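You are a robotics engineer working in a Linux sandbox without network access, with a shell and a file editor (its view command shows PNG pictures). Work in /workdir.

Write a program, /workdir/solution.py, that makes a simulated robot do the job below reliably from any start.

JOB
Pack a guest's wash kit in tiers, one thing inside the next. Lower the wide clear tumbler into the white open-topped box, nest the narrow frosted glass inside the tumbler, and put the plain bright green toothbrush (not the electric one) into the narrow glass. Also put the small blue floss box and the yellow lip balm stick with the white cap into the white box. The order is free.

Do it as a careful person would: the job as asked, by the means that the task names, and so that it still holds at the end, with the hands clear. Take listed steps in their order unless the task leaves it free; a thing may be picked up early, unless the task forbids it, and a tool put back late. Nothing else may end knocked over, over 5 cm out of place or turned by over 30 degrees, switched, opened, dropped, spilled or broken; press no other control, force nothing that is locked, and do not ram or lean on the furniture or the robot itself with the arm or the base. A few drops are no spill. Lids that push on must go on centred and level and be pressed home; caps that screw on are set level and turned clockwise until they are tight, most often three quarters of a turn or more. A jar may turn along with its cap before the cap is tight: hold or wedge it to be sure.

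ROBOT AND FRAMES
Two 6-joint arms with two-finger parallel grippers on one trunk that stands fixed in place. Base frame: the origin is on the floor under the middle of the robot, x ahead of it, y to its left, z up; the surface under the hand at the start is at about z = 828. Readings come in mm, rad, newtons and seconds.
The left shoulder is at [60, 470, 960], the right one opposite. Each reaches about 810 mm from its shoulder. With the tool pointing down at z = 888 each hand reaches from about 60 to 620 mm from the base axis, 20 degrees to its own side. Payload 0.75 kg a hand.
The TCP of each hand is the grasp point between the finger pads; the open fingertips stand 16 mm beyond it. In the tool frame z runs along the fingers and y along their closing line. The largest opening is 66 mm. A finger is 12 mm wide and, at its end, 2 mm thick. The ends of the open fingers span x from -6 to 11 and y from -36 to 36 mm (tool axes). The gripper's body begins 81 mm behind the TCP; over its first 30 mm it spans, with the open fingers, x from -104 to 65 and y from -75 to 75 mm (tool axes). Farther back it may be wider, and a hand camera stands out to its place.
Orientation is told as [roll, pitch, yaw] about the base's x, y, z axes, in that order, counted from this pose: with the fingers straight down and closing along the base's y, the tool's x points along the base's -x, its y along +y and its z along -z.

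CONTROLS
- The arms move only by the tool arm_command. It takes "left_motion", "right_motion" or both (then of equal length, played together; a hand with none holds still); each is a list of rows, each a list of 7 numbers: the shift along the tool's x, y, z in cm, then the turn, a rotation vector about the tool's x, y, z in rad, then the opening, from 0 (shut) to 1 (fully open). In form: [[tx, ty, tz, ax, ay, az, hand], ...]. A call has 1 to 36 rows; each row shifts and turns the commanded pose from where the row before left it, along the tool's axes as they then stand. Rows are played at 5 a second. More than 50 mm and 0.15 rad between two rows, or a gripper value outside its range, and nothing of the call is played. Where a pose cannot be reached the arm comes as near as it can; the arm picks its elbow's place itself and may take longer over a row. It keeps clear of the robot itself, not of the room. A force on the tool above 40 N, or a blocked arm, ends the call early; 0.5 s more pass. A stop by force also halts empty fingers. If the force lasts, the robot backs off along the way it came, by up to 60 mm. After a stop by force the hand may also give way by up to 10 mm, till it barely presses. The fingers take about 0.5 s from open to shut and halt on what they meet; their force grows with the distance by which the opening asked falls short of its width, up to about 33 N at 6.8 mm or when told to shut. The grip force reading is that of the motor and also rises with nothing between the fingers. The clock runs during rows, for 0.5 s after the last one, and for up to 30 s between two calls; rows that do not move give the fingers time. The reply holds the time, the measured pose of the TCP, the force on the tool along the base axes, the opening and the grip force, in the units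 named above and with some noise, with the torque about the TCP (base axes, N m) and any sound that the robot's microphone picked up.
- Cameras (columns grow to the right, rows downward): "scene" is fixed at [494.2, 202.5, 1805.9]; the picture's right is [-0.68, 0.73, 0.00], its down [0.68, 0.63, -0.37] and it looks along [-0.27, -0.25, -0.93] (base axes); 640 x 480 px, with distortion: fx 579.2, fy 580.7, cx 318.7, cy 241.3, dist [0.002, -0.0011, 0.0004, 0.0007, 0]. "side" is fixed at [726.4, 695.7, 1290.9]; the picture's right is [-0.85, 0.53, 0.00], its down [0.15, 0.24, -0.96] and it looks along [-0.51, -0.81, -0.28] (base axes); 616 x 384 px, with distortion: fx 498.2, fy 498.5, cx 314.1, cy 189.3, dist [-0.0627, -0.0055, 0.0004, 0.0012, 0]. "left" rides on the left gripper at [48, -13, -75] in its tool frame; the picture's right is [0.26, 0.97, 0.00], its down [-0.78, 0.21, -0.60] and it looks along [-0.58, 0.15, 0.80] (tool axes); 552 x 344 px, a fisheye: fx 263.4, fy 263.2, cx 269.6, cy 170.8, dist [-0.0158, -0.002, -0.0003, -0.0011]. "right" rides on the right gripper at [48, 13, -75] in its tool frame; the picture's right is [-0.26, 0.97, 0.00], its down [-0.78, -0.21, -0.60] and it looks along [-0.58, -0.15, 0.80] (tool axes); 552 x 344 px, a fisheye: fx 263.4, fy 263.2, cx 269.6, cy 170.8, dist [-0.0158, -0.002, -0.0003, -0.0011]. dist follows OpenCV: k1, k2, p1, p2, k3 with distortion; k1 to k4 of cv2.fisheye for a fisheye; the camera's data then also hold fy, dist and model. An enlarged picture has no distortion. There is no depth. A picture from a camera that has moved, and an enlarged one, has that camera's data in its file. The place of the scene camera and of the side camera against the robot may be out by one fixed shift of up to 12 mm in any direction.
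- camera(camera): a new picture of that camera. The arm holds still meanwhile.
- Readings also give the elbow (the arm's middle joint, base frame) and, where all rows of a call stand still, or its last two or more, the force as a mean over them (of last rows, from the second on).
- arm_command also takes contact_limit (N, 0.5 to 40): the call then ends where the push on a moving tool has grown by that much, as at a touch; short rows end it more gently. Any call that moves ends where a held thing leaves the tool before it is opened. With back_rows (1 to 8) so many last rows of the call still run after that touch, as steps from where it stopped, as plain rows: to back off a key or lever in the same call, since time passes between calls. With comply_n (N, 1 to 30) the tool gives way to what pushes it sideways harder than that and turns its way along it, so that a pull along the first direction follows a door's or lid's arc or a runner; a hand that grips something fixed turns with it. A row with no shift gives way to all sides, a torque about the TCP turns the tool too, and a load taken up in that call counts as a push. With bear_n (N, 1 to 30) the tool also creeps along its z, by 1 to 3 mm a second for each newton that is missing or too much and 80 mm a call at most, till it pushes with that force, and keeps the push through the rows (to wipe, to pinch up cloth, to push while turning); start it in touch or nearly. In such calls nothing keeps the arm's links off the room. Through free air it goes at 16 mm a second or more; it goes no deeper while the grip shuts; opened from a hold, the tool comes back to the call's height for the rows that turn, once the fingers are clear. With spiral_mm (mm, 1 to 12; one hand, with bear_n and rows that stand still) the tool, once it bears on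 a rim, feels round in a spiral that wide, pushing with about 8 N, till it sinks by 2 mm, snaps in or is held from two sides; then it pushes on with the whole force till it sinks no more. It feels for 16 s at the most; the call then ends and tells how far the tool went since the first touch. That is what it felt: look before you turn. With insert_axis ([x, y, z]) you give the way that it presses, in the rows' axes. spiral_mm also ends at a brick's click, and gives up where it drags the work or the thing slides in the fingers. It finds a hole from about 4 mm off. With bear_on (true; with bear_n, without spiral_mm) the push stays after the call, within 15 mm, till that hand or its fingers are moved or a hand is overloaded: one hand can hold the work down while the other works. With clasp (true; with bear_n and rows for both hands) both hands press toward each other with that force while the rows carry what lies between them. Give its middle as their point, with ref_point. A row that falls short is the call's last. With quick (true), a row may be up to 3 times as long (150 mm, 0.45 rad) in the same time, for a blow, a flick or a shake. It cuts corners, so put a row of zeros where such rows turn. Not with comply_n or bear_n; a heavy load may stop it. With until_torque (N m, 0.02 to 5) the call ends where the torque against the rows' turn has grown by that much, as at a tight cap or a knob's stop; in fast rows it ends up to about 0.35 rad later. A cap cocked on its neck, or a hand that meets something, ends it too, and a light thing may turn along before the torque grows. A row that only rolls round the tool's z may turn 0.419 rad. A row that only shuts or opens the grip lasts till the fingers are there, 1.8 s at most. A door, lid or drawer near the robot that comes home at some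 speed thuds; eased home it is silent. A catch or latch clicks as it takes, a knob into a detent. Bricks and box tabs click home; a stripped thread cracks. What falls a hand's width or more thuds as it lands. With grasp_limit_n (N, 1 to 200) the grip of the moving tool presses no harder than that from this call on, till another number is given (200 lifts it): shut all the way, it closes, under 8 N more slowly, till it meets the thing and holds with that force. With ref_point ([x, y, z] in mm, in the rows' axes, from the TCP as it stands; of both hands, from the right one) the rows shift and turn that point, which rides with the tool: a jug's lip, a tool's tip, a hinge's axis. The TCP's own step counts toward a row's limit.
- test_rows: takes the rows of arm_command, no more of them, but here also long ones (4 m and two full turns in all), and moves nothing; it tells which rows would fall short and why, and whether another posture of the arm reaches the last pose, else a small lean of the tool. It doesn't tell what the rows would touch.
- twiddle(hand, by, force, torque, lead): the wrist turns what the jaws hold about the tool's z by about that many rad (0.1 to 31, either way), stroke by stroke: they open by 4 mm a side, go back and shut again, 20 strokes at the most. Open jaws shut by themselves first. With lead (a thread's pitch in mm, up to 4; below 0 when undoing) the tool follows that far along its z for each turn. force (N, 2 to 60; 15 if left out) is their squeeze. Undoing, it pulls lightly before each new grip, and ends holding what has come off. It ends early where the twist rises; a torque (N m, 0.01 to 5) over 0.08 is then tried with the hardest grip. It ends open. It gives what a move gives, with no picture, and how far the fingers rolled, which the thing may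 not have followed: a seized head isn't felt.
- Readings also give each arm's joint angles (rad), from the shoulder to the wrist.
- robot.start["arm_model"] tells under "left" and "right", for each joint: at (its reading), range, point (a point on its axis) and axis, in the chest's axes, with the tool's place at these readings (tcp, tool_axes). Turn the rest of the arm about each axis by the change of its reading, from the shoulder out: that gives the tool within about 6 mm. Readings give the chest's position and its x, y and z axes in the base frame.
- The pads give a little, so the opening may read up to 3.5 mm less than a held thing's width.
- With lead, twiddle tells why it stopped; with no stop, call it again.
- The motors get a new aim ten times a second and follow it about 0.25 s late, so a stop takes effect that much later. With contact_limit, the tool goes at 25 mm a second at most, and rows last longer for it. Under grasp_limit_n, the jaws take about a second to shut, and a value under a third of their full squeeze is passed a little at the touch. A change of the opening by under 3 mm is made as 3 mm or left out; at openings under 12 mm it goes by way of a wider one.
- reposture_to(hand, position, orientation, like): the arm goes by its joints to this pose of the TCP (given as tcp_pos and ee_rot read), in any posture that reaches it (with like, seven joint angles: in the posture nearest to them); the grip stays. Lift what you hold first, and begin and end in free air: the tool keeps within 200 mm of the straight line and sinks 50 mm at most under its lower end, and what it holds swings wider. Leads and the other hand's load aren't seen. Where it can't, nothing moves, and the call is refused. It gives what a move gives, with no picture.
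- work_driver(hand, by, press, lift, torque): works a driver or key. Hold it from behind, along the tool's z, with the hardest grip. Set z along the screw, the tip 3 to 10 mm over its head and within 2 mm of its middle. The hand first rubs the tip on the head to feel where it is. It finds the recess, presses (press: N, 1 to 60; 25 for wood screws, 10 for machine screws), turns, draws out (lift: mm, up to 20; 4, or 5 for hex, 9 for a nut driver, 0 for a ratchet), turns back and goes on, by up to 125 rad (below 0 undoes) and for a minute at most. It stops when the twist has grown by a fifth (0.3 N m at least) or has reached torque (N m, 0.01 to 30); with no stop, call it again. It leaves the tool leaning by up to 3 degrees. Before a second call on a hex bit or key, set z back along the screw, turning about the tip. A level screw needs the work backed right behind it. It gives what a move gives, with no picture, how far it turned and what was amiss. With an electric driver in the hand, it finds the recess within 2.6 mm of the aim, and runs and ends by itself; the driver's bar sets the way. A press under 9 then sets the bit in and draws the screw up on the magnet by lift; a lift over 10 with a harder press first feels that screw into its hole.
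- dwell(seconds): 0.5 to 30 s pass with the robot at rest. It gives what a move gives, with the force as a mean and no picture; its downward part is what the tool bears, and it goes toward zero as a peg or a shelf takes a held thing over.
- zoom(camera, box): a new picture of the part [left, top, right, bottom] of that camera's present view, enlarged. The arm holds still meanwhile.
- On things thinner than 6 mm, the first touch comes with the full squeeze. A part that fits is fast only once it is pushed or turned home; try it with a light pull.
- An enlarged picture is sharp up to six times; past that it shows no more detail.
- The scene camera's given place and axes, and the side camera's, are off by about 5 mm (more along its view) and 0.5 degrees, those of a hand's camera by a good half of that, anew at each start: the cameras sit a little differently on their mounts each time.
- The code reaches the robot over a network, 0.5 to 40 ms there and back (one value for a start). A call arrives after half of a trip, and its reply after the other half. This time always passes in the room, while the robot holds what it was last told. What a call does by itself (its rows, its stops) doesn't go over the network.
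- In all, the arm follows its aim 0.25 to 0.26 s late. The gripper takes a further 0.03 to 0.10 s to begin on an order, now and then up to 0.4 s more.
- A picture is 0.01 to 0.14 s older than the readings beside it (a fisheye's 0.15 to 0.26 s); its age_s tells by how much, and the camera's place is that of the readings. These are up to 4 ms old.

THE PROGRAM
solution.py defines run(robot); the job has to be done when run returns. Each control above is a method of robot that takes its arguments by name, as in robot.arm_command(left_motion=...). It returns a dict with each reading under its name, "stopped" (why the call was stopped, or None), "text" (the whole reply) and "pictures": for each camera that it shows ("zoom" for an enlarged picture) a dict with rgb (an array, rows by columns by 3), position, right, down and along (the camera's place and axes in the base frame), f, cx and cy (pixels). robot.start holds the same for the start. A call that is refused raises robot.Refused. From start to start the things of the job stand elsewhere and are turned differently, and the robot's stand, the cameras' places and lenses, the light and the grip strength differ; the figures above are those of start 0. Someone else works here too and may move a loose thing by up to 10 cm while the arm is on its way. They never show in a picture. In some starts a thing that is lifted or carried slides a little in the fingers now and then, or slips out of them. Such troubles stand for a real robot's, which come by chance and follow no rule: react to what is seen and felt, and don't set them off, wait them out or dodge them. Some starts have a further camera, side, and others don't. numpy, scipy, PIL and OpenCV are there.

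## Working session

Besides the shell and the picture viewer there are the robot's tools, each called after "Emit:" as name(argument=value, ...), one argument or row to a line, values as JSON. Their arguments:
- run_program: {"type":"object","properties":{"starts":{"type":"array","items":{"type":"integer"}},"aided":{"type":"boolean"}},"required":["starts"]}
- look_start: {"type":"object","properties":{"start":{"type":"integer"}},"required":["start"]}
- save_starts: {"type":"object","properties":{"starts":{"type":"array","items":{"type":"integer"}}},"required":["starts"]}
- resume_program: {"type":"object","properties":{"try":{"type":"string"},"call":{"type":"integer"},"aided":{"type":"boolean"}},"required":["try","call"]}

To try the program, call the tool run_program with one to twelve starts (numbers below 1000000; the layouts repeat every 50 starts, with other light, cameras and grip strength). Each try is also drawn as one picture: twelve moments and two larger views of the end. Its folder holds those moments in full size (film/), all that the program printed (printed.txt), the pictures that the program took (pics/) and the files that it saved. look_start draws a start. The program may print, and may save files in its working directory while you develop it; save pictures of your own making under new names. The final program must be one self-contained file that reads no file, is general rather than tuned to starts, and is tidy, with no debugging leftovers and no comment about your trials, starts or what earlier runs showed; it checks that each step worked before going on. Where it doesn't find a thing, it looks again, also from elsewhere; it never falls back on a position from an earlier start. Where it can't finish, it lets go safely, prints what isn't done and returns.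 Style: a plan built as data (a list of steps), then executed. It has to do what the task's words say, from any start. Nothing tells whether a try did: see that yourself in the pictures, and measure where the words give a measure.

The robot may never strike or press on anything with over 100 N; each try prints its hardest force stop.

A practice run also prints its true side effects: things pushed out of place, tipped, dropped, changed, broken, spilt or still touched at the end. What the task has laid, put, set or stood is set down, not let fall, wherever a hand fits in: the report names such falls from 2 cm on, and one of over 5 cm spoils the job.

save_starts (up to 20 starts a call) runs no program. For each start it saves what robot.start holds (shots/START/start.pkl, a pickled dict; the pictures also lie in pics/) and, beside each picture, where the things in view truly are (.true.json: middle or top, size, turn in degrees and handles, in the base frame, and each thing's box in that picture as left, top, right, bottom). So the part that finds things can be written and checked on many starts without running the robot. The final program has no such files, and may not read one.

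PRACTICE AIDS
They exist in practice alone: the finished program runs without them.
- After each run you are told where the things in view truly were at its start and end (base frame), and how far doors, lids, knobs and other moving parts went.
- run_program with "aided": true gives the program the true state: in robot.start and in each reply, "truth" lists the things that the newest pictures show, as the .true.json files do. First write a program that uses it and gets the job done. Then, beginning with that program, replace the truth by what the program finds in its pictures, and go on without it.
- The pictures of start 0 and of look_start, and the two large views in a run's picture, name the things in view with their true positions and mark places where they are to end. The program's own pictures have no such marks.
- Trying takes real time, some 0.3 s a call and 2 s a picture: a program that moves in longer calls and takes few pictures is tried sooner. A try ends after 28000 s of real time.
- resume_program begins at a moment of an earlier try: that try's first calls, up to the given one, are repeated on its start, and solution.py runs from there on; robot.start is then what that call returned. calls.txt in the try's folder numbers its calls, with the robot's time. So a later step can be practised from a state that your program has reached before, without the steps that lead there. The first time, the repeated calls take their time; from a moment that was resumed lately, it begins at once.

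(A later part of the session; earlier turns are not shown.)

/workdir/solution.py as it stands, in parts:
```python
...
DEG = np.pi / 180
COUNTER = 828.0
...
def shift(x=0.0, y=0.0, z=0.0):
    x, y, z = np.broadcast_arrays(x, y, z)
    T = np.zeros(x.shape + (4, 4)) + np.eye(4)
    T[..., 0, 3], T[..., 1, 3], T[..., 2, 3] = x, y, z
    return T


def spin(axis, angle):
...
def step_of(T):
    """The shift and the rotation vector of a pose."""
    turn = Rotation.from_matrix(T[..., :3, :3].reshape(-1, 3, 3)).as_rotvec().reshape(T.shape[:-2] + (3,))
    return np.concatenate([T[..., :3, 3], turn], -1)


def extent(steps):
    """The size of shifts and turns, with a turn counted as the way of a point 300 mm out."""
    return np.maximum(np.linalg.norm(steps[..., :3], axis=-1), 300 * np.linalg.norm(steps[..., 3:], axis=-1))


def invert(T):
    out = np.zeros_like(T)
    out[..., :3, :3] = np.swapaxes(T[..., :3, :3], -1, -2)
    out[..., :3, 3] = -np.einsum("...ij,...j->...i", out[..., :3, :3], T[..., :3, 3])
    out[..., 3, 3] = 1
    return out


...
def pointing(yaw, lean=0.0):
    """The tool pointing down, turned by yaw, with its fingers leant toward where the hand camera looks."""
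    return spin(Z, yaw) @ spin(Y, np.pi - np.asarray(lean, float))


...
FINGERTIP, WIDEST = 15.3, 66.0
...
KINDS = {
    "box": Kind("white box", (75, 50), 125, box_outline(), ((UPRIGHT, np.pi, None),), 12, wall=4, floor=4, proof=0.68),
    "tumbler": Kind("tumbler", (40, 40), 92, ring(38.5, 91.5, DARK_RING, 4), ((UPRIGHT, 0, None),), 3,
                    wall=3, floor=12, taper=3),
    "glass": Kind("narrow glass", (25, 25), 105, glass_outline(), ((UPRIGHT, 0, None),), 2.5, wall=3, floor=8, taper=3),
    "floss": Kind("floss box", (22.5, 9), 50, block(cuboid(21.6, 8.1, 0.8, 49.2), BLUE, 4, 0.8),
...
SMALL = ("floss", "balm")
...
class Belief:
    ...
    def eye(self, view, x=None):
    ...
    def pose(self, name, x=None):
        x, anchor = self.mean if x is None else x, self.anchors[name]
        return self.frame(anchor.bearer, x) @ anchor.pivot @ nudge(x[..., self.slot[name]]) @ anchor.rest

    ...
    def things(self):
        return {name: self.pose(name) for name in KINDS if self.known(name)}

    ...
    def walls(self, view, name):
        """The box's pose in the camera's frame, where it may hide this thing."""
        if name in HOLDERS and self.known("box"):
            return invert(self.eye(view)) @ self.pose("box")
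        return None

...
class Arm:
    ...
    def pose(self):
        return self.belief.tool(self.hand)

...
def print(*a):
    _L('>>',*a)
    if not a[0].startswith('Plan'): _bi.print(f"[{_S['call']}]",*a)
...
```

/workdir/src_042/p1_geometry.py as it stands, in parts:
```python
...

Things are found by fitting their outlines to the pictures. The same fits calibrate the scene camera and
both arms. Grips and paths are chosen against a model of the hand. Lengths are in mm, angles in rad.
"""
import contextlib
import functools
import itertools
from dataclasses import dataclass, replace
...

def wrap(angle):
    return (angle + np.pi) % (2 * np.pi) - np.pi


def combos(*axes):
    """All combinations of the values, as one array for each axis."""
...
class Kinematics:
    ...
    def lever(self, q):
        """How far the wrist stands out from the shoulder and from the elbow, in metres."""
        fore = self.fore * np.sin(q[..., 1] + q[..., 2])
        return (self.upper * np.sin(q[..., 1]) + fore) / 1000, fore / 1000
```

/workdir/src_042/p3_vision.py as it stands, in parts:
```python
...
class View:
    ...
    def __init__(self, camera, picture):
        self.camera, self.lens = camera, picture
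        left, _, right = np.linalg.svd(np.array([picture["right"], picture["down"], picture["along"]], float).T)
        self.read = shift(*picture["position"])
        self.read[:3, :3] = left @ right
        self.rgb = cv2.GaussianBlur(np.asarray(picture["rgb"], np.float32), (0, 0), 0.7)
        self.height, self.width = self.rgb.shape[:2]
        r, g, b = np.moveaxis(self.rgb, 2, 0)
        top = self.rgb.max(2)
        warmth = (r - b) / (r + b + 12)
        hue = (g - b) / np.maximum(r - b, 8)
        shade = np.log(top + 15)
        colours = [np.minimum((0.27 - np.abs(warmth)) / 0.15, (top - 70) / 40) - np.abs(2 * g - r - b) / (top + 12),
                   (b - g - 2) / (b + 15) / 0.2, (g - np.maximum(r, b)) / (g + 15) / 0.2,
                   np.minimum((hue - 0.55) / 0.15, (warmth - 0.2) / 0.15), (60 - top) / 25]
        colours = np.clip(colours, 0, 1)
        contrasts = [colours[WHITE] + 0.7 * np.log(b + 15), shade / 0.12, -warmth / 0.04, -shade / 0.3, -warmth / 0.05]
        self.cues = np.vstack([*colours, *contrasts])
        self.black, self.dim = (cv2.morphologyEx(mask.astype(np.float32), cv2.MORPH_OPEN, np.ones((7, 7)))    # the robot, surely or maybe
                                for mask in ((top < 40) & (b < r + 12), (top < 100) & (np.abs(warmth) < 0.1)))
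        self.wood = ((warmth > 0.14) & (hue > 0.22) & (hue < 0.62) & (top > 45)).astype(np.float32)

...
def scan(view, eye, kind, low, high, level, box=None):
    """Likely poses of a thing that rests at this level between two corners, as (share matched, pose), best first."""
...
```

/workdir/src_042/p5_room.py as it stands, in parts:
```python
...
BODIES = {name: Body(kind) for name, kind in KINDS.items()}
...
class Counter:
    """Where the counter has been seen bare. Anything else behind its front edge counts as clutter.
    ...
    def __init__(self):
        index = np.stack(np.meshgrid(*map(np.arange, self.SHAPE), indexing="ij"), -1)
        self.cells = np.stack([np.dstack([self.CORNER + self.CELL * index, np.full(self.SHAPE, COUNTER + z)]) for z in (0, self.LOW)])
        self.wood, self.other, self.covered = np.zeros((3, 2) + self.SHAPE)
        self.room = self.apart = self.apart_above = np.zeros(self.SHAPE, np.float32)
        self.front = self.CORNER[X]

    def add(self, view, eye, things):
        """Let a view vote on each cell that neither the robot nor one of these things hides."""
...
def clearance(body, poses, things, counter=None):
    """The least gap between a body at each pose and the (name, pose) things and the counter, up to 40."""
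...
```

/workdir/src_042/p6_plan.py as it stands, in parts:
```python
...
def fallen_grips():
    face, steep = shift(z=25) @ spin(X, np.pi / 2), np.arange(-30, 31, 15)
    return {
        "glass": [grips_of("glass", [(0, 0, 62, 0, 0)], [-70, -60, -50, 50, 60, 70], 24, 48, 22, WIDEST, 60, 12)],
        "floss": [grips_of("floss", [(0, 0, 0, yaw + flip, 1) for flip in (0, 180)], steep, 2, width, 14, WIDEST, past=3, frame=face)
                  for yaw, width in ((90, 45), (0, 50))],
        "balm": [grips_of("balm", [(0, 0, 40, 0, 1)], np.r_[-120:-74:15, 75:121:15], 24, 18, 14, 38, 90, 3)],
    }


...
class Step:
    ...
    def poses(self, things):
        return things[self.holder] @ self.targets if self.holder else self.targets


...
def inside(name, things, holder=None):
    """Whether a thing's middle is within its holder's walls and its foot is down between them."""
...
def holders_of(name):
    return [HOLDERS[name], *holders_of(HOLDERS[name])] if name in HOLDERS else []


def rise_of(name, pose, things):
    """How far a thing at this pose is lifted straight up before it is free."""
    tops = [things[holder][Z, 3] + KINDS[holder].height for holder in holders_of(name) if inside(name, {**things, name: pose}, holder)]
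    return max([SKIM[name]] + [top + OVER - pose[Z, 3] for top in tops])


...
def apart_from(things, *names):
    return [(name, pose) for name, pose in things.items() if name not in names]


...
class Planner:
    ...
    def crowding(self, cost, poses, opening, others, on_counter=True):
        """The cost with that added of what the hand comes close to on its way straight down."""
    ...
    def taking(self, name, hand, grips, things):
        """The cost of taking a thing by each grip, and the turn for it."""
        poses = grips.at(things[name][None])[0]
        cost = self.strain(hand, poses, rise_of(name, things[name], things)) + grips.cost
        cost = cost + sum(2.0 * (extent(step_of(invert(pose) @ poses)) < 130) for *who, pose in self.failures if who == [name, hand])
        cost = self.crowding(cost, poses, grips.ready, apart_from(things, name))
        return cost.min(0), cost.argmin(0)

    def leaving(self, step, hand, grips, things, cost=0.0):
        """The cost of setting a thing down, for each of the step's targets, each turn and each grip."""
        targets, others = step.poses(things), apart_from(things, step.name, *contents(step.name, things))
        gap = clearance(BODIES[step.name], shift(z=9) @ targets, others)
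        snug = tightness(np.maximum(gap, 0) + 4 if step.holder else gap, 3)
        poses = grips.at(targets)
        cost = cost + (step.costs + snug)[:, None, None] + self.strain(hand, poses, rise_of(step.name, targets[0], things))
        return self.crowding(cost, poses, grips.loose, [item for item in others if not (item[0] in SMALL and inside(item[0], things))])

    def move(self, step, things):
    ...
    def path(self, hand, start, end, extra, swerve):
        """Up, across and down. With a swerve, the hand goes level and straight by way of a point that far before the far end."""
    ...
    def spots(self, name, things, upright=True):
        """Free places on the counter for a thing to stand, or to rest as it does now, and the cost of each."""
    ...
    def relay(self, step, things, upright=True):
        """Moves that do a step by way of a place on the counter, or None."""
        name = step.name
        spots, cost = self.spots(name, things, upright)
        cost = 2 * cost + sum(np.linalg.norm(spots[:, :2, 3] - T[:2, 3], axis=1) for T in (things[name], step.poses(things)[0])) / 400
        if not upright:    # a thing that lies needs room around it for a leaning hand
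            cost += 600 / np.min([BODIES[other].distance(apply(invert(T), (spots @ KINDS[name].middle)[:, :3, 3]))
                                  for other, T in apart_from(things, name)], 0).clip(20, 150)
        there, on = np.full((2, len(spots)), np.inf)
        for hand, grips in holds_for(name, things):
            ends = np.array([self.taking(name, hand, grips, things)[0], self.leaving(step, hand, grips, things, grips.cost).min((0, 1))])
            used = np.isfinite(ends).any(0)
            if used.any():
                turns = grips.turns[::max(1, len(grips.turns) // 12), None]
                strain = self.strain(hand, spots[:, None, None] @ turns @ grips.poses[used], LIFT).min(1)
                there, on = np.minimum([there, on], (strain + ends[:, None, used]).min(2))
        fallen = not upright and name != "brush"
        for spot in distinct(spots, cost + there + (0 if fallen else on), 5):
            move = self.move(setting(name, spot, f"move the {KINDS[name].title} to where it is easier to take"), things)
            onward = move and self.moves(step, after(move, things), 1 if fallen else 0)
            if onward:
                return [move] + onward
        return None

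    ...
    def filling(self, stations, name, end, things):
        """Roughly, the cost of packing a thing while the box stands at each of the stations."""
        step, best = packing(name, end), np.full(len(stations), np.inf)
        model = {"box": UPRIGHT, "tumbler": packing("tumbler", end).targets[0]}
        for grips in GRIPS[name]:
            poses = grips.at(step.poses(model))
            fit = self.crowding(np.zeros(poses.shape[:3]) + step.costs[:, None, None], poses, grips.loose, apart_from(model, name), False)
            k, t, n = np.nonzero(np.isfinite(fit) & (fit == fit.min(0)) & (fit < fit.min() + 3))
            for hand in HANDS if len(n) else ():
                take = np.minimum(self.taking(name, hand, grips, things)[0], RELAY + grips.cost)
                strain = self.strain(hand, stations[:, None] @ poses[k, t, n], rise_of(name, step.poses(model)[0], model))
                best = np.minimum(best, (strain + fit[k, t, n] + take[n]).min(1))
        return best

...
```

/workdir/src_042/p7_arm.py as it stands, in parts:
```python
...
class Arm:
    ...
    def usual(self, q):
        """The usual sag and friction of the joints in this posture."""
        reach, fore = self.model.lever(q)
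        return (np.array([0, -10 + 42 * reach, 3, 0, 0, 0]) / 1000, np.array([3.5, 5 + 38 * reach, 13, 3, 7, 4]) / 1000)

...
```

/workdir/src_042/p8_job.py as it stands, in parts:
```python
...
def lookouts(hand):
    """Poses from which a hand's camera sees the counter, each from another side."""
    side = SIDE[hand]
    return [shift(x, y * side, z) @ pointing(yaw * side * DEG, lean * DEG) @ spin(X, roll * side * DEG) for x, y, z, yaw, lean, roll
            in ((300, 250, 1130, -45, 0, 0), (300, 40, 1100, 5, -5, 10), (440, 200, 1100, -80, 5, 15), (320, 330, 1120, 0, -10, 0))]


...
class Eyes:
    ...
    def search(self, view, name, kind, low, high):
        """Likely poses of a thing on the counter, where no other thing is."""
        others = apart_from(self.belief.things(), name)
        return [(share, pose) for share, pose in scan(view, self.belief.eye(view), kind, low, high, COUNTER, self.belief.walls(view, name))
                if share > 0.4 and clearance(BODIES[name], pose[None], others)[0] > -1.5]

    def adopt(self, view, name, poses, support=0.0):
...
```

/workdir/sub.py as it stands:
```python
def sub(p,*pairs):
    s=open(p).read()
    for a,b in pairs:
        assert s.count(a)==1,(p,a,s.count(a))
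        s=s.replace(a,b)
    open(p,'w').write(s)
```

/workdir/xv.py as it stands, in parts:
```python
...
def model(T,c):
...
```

View /workdir/v/a.png

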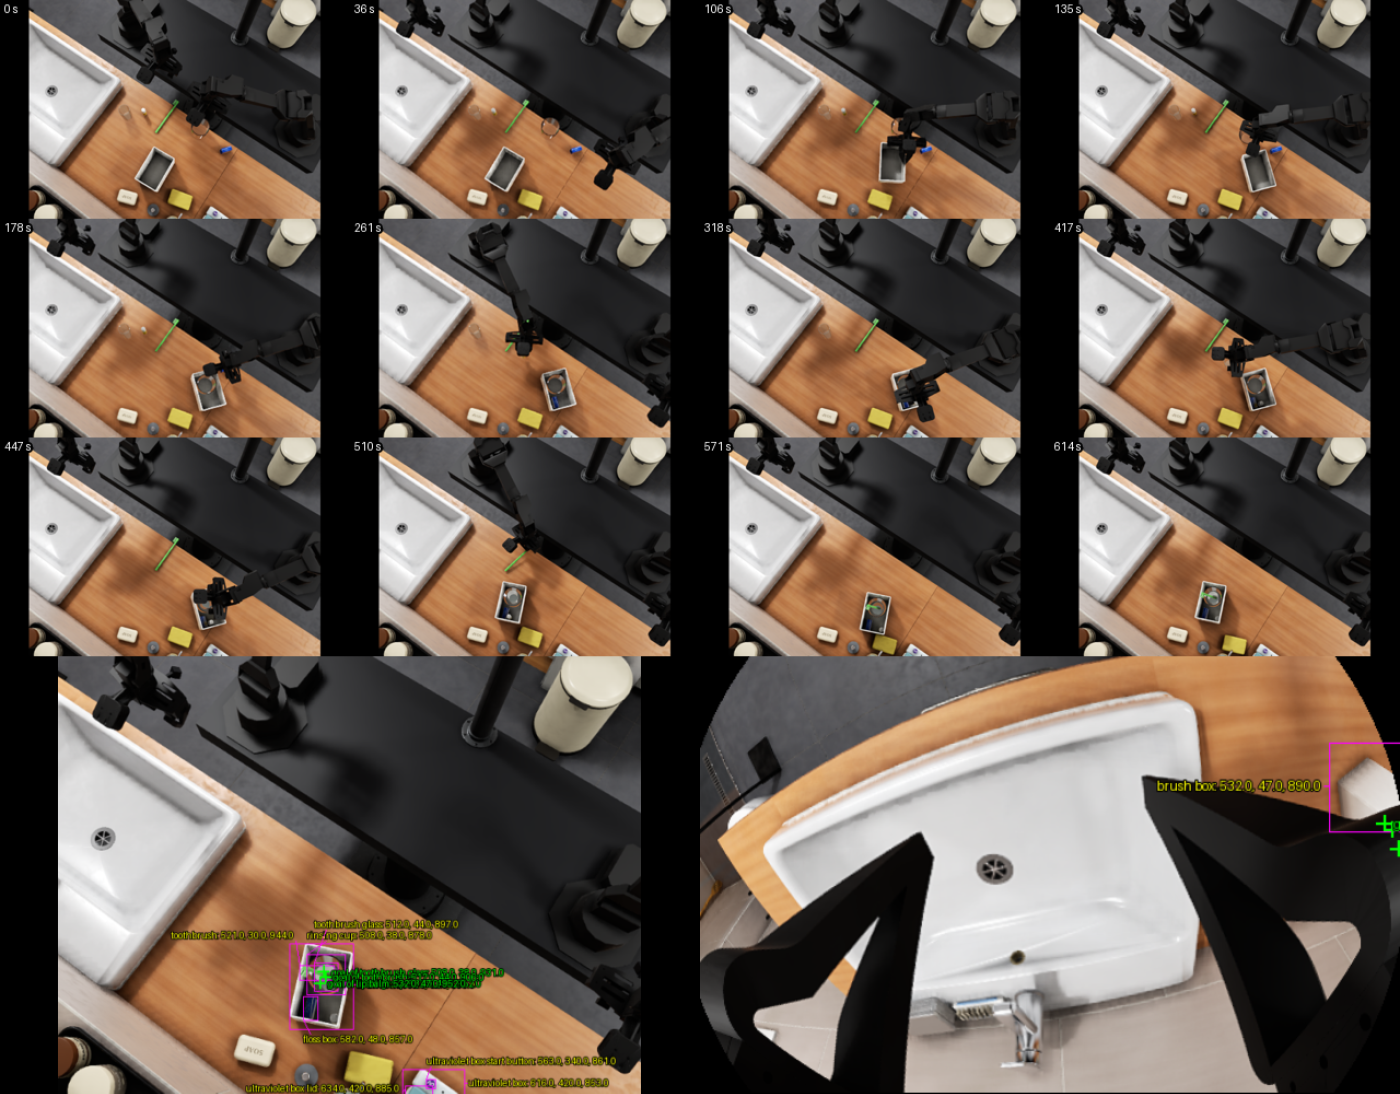

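```bash
cd /workdir; cat > /tmp/e.py <<'EOF'
import sys; sys.path.insert(0,'/workdir')
from sub import sub
sub('/workdir/src/p3_vision.py',
 ('''        self.black, self.dim = (cv2.morphologyEx(mask.astype(np.float32), cv2.MORPH_OPEN, np.ones((7, 7)))    # the robot, surely or maybe
                                for mask in ((top < 40) & (b < r + 12), (top < 100) & (np.abs(warmth) < 0.1)))
''','''        robot = (top < 40) & (b < r + 12), (top < 100) & (np.abs(warmth) < 0.1)    # surely, and maybe
        self.black, self.dim = (cv2.morphologyEx(mask.astype(np.float32), cv2.MORPH_OPEN, np.ones((7, 7))) for mask in robot)
'''))
sub('/workdir/src/p5_room.py',
 ('''np.full(self.SHAPE, COUNTER + z)]) for z in (0, self.LOW)])''','''np.full(self.SHAPE, COUNTER + z)])
                               for z in (0, self.LOW)])'''))
sub('/workdir/src/p6_plan.py',
 ('''for flip in (0, 180)], steep, 2, width, 14, WIDEST, past=3, frame=face)
                  for yaw, width in ((90, 45), (0, 50))],''','''for flip in (0, 180)], steep, 2, width, 14, WIDEST,
                           past=3, frame=face) for yaw, width in ((90, 45), (0, 50))],'''),
 ('''    tops = [things[holder][Z, 3] + KINDS[holder].height for holder in holders_of(name) if inside(name, {**things, name: pose}, holder)]
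''','''    tops = [things[holder][Z, 3] + KINDS[holder].height for holder in holders_of(name)
            if inside(name, {**things, name: pose}, holder)]
'''),
 ('''        cost = cost + sum(2.0 * (extent(step_of(invert(pose) @ poses)) < 130) for *who, pose in self.failures if who == [name, hand])
''','''        failed = [pose for *who, pose in self.failures if who == [name, hand]]
        cost = cost + sum(2.0 * (extent(step_of(invert(pose) @ poses)) < 130) for pose in failed)
'''),
 ('''        return self.crowding(cost, poses, grips.loose, [item for item in others if not (item[0] in SMALL and inside(item[0], things))])
''','''        in_the_way = [(name, pose) for name, pose in others if not (name in SMALL and inside(name, things))]
        return self.crowding(cost, poses, grips.loose, in_the_way)
'''),
 ('''        cost = 2 * cost + sum(np.linalg.norm(spots[:, :2, 3] - T[:2, 3], axis=1) for T in (things[name], step.poses(things)[0])) / 400
''','''        way = sum(np.linalg.norm(spots[:, :2, 3] - T[:2, 3], axis=1) for T in (things[name], step.poses(things)[0]))
        cost = 2 * cost + way / 400
'''),
 ('''            ends = np.array([self.taking(name, hand, grips, things)[0], self.leaving(''','''            ends = np.array([self.taking(name, hand, grips, things)[0],
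                             self.leaving('''),
 ('''            fit = self.crowding(np.zeros(poses.shape[:3]) + step.costs[:, None, None], poses, grips.loose, apart_from(model, name), False)
''','''            costs = np.zeros(poses.shape[:3]) + step.costs[:, None, None]
            fit = self.crowding(costs, poses, grips.loose, apart_from(model, name), False)
'''))
sub('/workdir/src/p8_job.py',
 ('''    return [shift(x, y * side, z) @ pointing(yaw * side * DEG, lean * DEG) @ spin(X, roll * side * DEG) for x, y, z, yaw, lean, roll
            in ((300, 250, 1130, -45, 0, 0), (300, 40, 1100, 5, -5, 10), (440, 200, 1100, -80, 5, 15), (320, 330, 1120, 0, -10, 0))]
''','''    views = (300, 250, 1130, -45, 0, 0), (300, 40, 1100, 5, -5, 10), (440, 200, 1100, -80, 5, 15), (320, 330, 1120, 0, -10, 0)
    return [shift(x, y * side, z) @ pointing(yaw * side * DEG, lean * DEG) @ spin(X, roll * side * DEG)
            for x, y, z, yaw, lean, roll in views]
'''),
 ('''        return [(share, pose) for share, pose in scan(view, self.belief.eye(view), kind, low, high, COUNTER, self.belief.walls(view, name))
                if share > 0.4 and clearance(BODIES[name], pose[None], others)[0] > -1.5]
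''','''        found = scan(view, self.belief.eye(view), kind, low, high, COUNTER, self.belief.walls(view, name))
        return [(share, pose) for share, pose in found if share > 0.4 and clearance(BODIES[name], pose[None], others)[0] > -1.5]
'''))
EOF
python3 /tmp/e.py; python3 build.py; awk 'length>130{print FNR": "length}' solution.py; python3 - <<'EOF'
import ast,re,collections
s=open('/workdir/solution.py').read(); t=ast.parse(s)
words=collections.Counter(re.findall(r'[A-Za-z_]\w*',s))
names=set()
for n in ast.walk(t):
    if isinstance(n,(ast.FunctionDef,ast.ClassDef)): names.add(n.name)
    if isinstance(n,ast.Name) and isinstance(n.ctx,ast.Store): names.add(n.id)
    if isinstance(n,ast.Attribute) and isinstance(n.ctx,ast.Store): names.add(n.attr)
    if isinstance(n,ast.alias): names.add(n.asname or n.name)
print([n for n in names if words[n]<2])
# unused locals / args
for f in ast.walk(t):
    if isinstance(f,ast.FunctionDef):
        loads={n.id for n in ast.walk(f) if isinstance(n,ast.Name) and isinstance(n.ctx,ast.Load)}
        st={n.id for n in ast.walk(f) if isinstance(n,ast.Name) and isinstance(n.ctx,ast.Store)}|{a.arg for a in f.args.args}
        u=st-loads-{'_','self'}
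        if u: print(f.name,u)
attrs_store={n.attr for n in ast.walk(t) if isinstance(n,ast.Attribute) and isinstance(n.ctx,ast.Store)}
attrs_load={n.attr for n in ast.walk(t) if isinstance(n,ast.Attribute) and isinstance(n.ctx,ast.Load)}
print('attr',attrs_store-attrs_load)
EOF
grep -n "#" solution.py | grep -v "^[0-9]*:# ---" | sed 's/.*#/#/' ; grep -n -iE "open\(|truth|print|start [0-9]|trial" solution.py; wc solution.py
```

```text
['wrap', 'run']
usual {'fore'}
attr set()
# the straighter the elbow, the greater a force the joints' friction reads as
# half its length and width
# (pose on a surface, period of its yaw, colour at its middle or None) for each way it may rest
# how finely it is searched for
# how much narrower its foot is, on each side
# the share of its outline that must show for it to count as found
# the pose that each belongs to
# in the thing's frame
# mm for one step across the outline
# pixels for one such step
# in the picture and not hidden
# surely, and maybe
# share of the outline that is not hidden
# share of that which the picture bears out
# share of the outline that has surely nothing before it, not even a glass
# share of that which shows no edge
# each outline may also look swollen or shrunk
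# a thing may come close to the counter
# the fingertips may come close to the counter
# how high each is carried
# of the hand in the thing's frame
# that leave the thing the same
# the opening to take the thing with
# tipped a little, so that its foot goes to a side while the hand stays in the middle
# the hand in the thing's frame as it is taken
# (name, hand, its pose) of the grips that have led to trouble
# it hangs from one wall
# a thing that lies needs room around it for a leaning hand
# the bend of the elbow under which the arm goes by inches
# the way that each joint last moved
# each joint's offset, and its friction as a share of the usual
# it keeps the way round that it had
# the most: plans made, failed moves of one thing, vain searches
# mm a row
# the move whose thing is in a hand
# where that thing was taken from
# whether the hands' cameras have looked over the counter
# the loaded arm may hide it
# its handle looks the same when it is pushed along
# it needs no fine aim, and is too heavy for a stretched arm to draw back in
# less may mean that it has slid down in the fingers
# going up, a finger would lift it by its head
1987:        print("Plan:", "; ".join(step.words for step in plan))
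2031:            print("Trouble:", trouble)
2034:    print("Not done: " + "; ".join(job.undone()) if job.undone() else "The wash kit is packed.")
  2034  12449 101912 solution.py
```

```bash
cd /workdir; cat > /tmp/e.py <<'EOF'
import sys; sys.path.insert(0,'/workdir')
from sub import sub
sub('/workdir/src/p1_geometry.py',
 ('''def wrap(angle):
    return (angle + np.pi) % (2 * np.pi) - np.pi


''',''),
 ('''        """How far the wrist stands out from the shoulder and from the elbow, in metres."""
        fore = self.fore * np.sin(q[..., 1] + q[..., 2])
        return (self.upper * np.sin(q[..., 1]) + fore) / 1000, fore / 1000
''','''        """How far the wrist stands out from the shoulder, in metres."""
        return (self.upper * np.sin(q[..., 1]) + self.fore * np.sin(q[..., 1] + q[..., 2])) / 1000
'''),
 ('''Things are found by fitting their outlines to the pictures. The same fits calibrate the scene camera and
both arms. Grips and paths are chosen against a model of the hand. Lengths are in mm, angles in rad.
''','''Things are found by fitting their outlines to the pictures. The same fits calibrate the scene camera and
both arms (Belief). The Planner builds the plan as a list of Steps, choosing grips and ways against a model
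of the hand; a box that the hands cannot reach down into is fetched, filled and put back. The Job executes
the steps and checks each one. After any trouble it looks again and plans what is left.
Lengths are in mm, angles in rad.
'''))
sub('/workdir/src/p7_arm.py',('reach, fore = self.model.lever(q)','reach = self.model.lever(q)'))
EOF
python3 /tmp/e.py; grep -n "lever(" src/*.py; python3 build.py; python3 -c "import solution"; cp solution.py final_043.py; cp -r src src_043; head -12 solution.py; tail -16 solution.py
```

```text
src/p1_geometry.py:148:    def lever(self, q):
src/p7_arm.py:30:        reach = self.model.lever(q)
"""Pack a wash kit: floss, lip balm and tumbler into the box, glass into the tumbler, brush into the glass.

Things are found by fitting their outlines to the pictures. The same fits calibrate the scene camera and
both arms (Belief). The Planner builds the plan as a list of Steps, choosing grips and ways against a model
of the hand; a box that the hands cannot reach down into is fetched, filled and put back. The Job executes
the steps and checks each one. After any trouble it looks again and plans what is left.
Lengths are in mm, angles in rad.
"""
import contextlib
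import functools
import itertools
from dataclasses import dataclass, replace
    tops = [(pose_ @ KINDS[name].middle)[Z, 3] * 2 - pose_[Z, 3] for name, pose_ in things.items()
            if np.linalg.norm((pose_ @ KINDS[name].middle)[:2, 3] - pose[:2, 3]) < max(KINDS[name].half) + 25]
    return shift(z=max([pose[Z, 3] + LIFT] + [top + FINGERTIP + 15 for top in tops]) - pose[Z, 3]) @ pose


def run(robot):
    job = Job(robot)
    for _ in range(ATTEMPTS):
        try:
            if not job.attempt() or not job.undone():
                break
        except (Trouble, robot.Refused) as trouble:
            print("Trouble:", trouble)
    else:
        job.withdraw()
    print("Not done: " + "; ".join(job.undone()) if job.undone() else "The wash kit is packed.")
```

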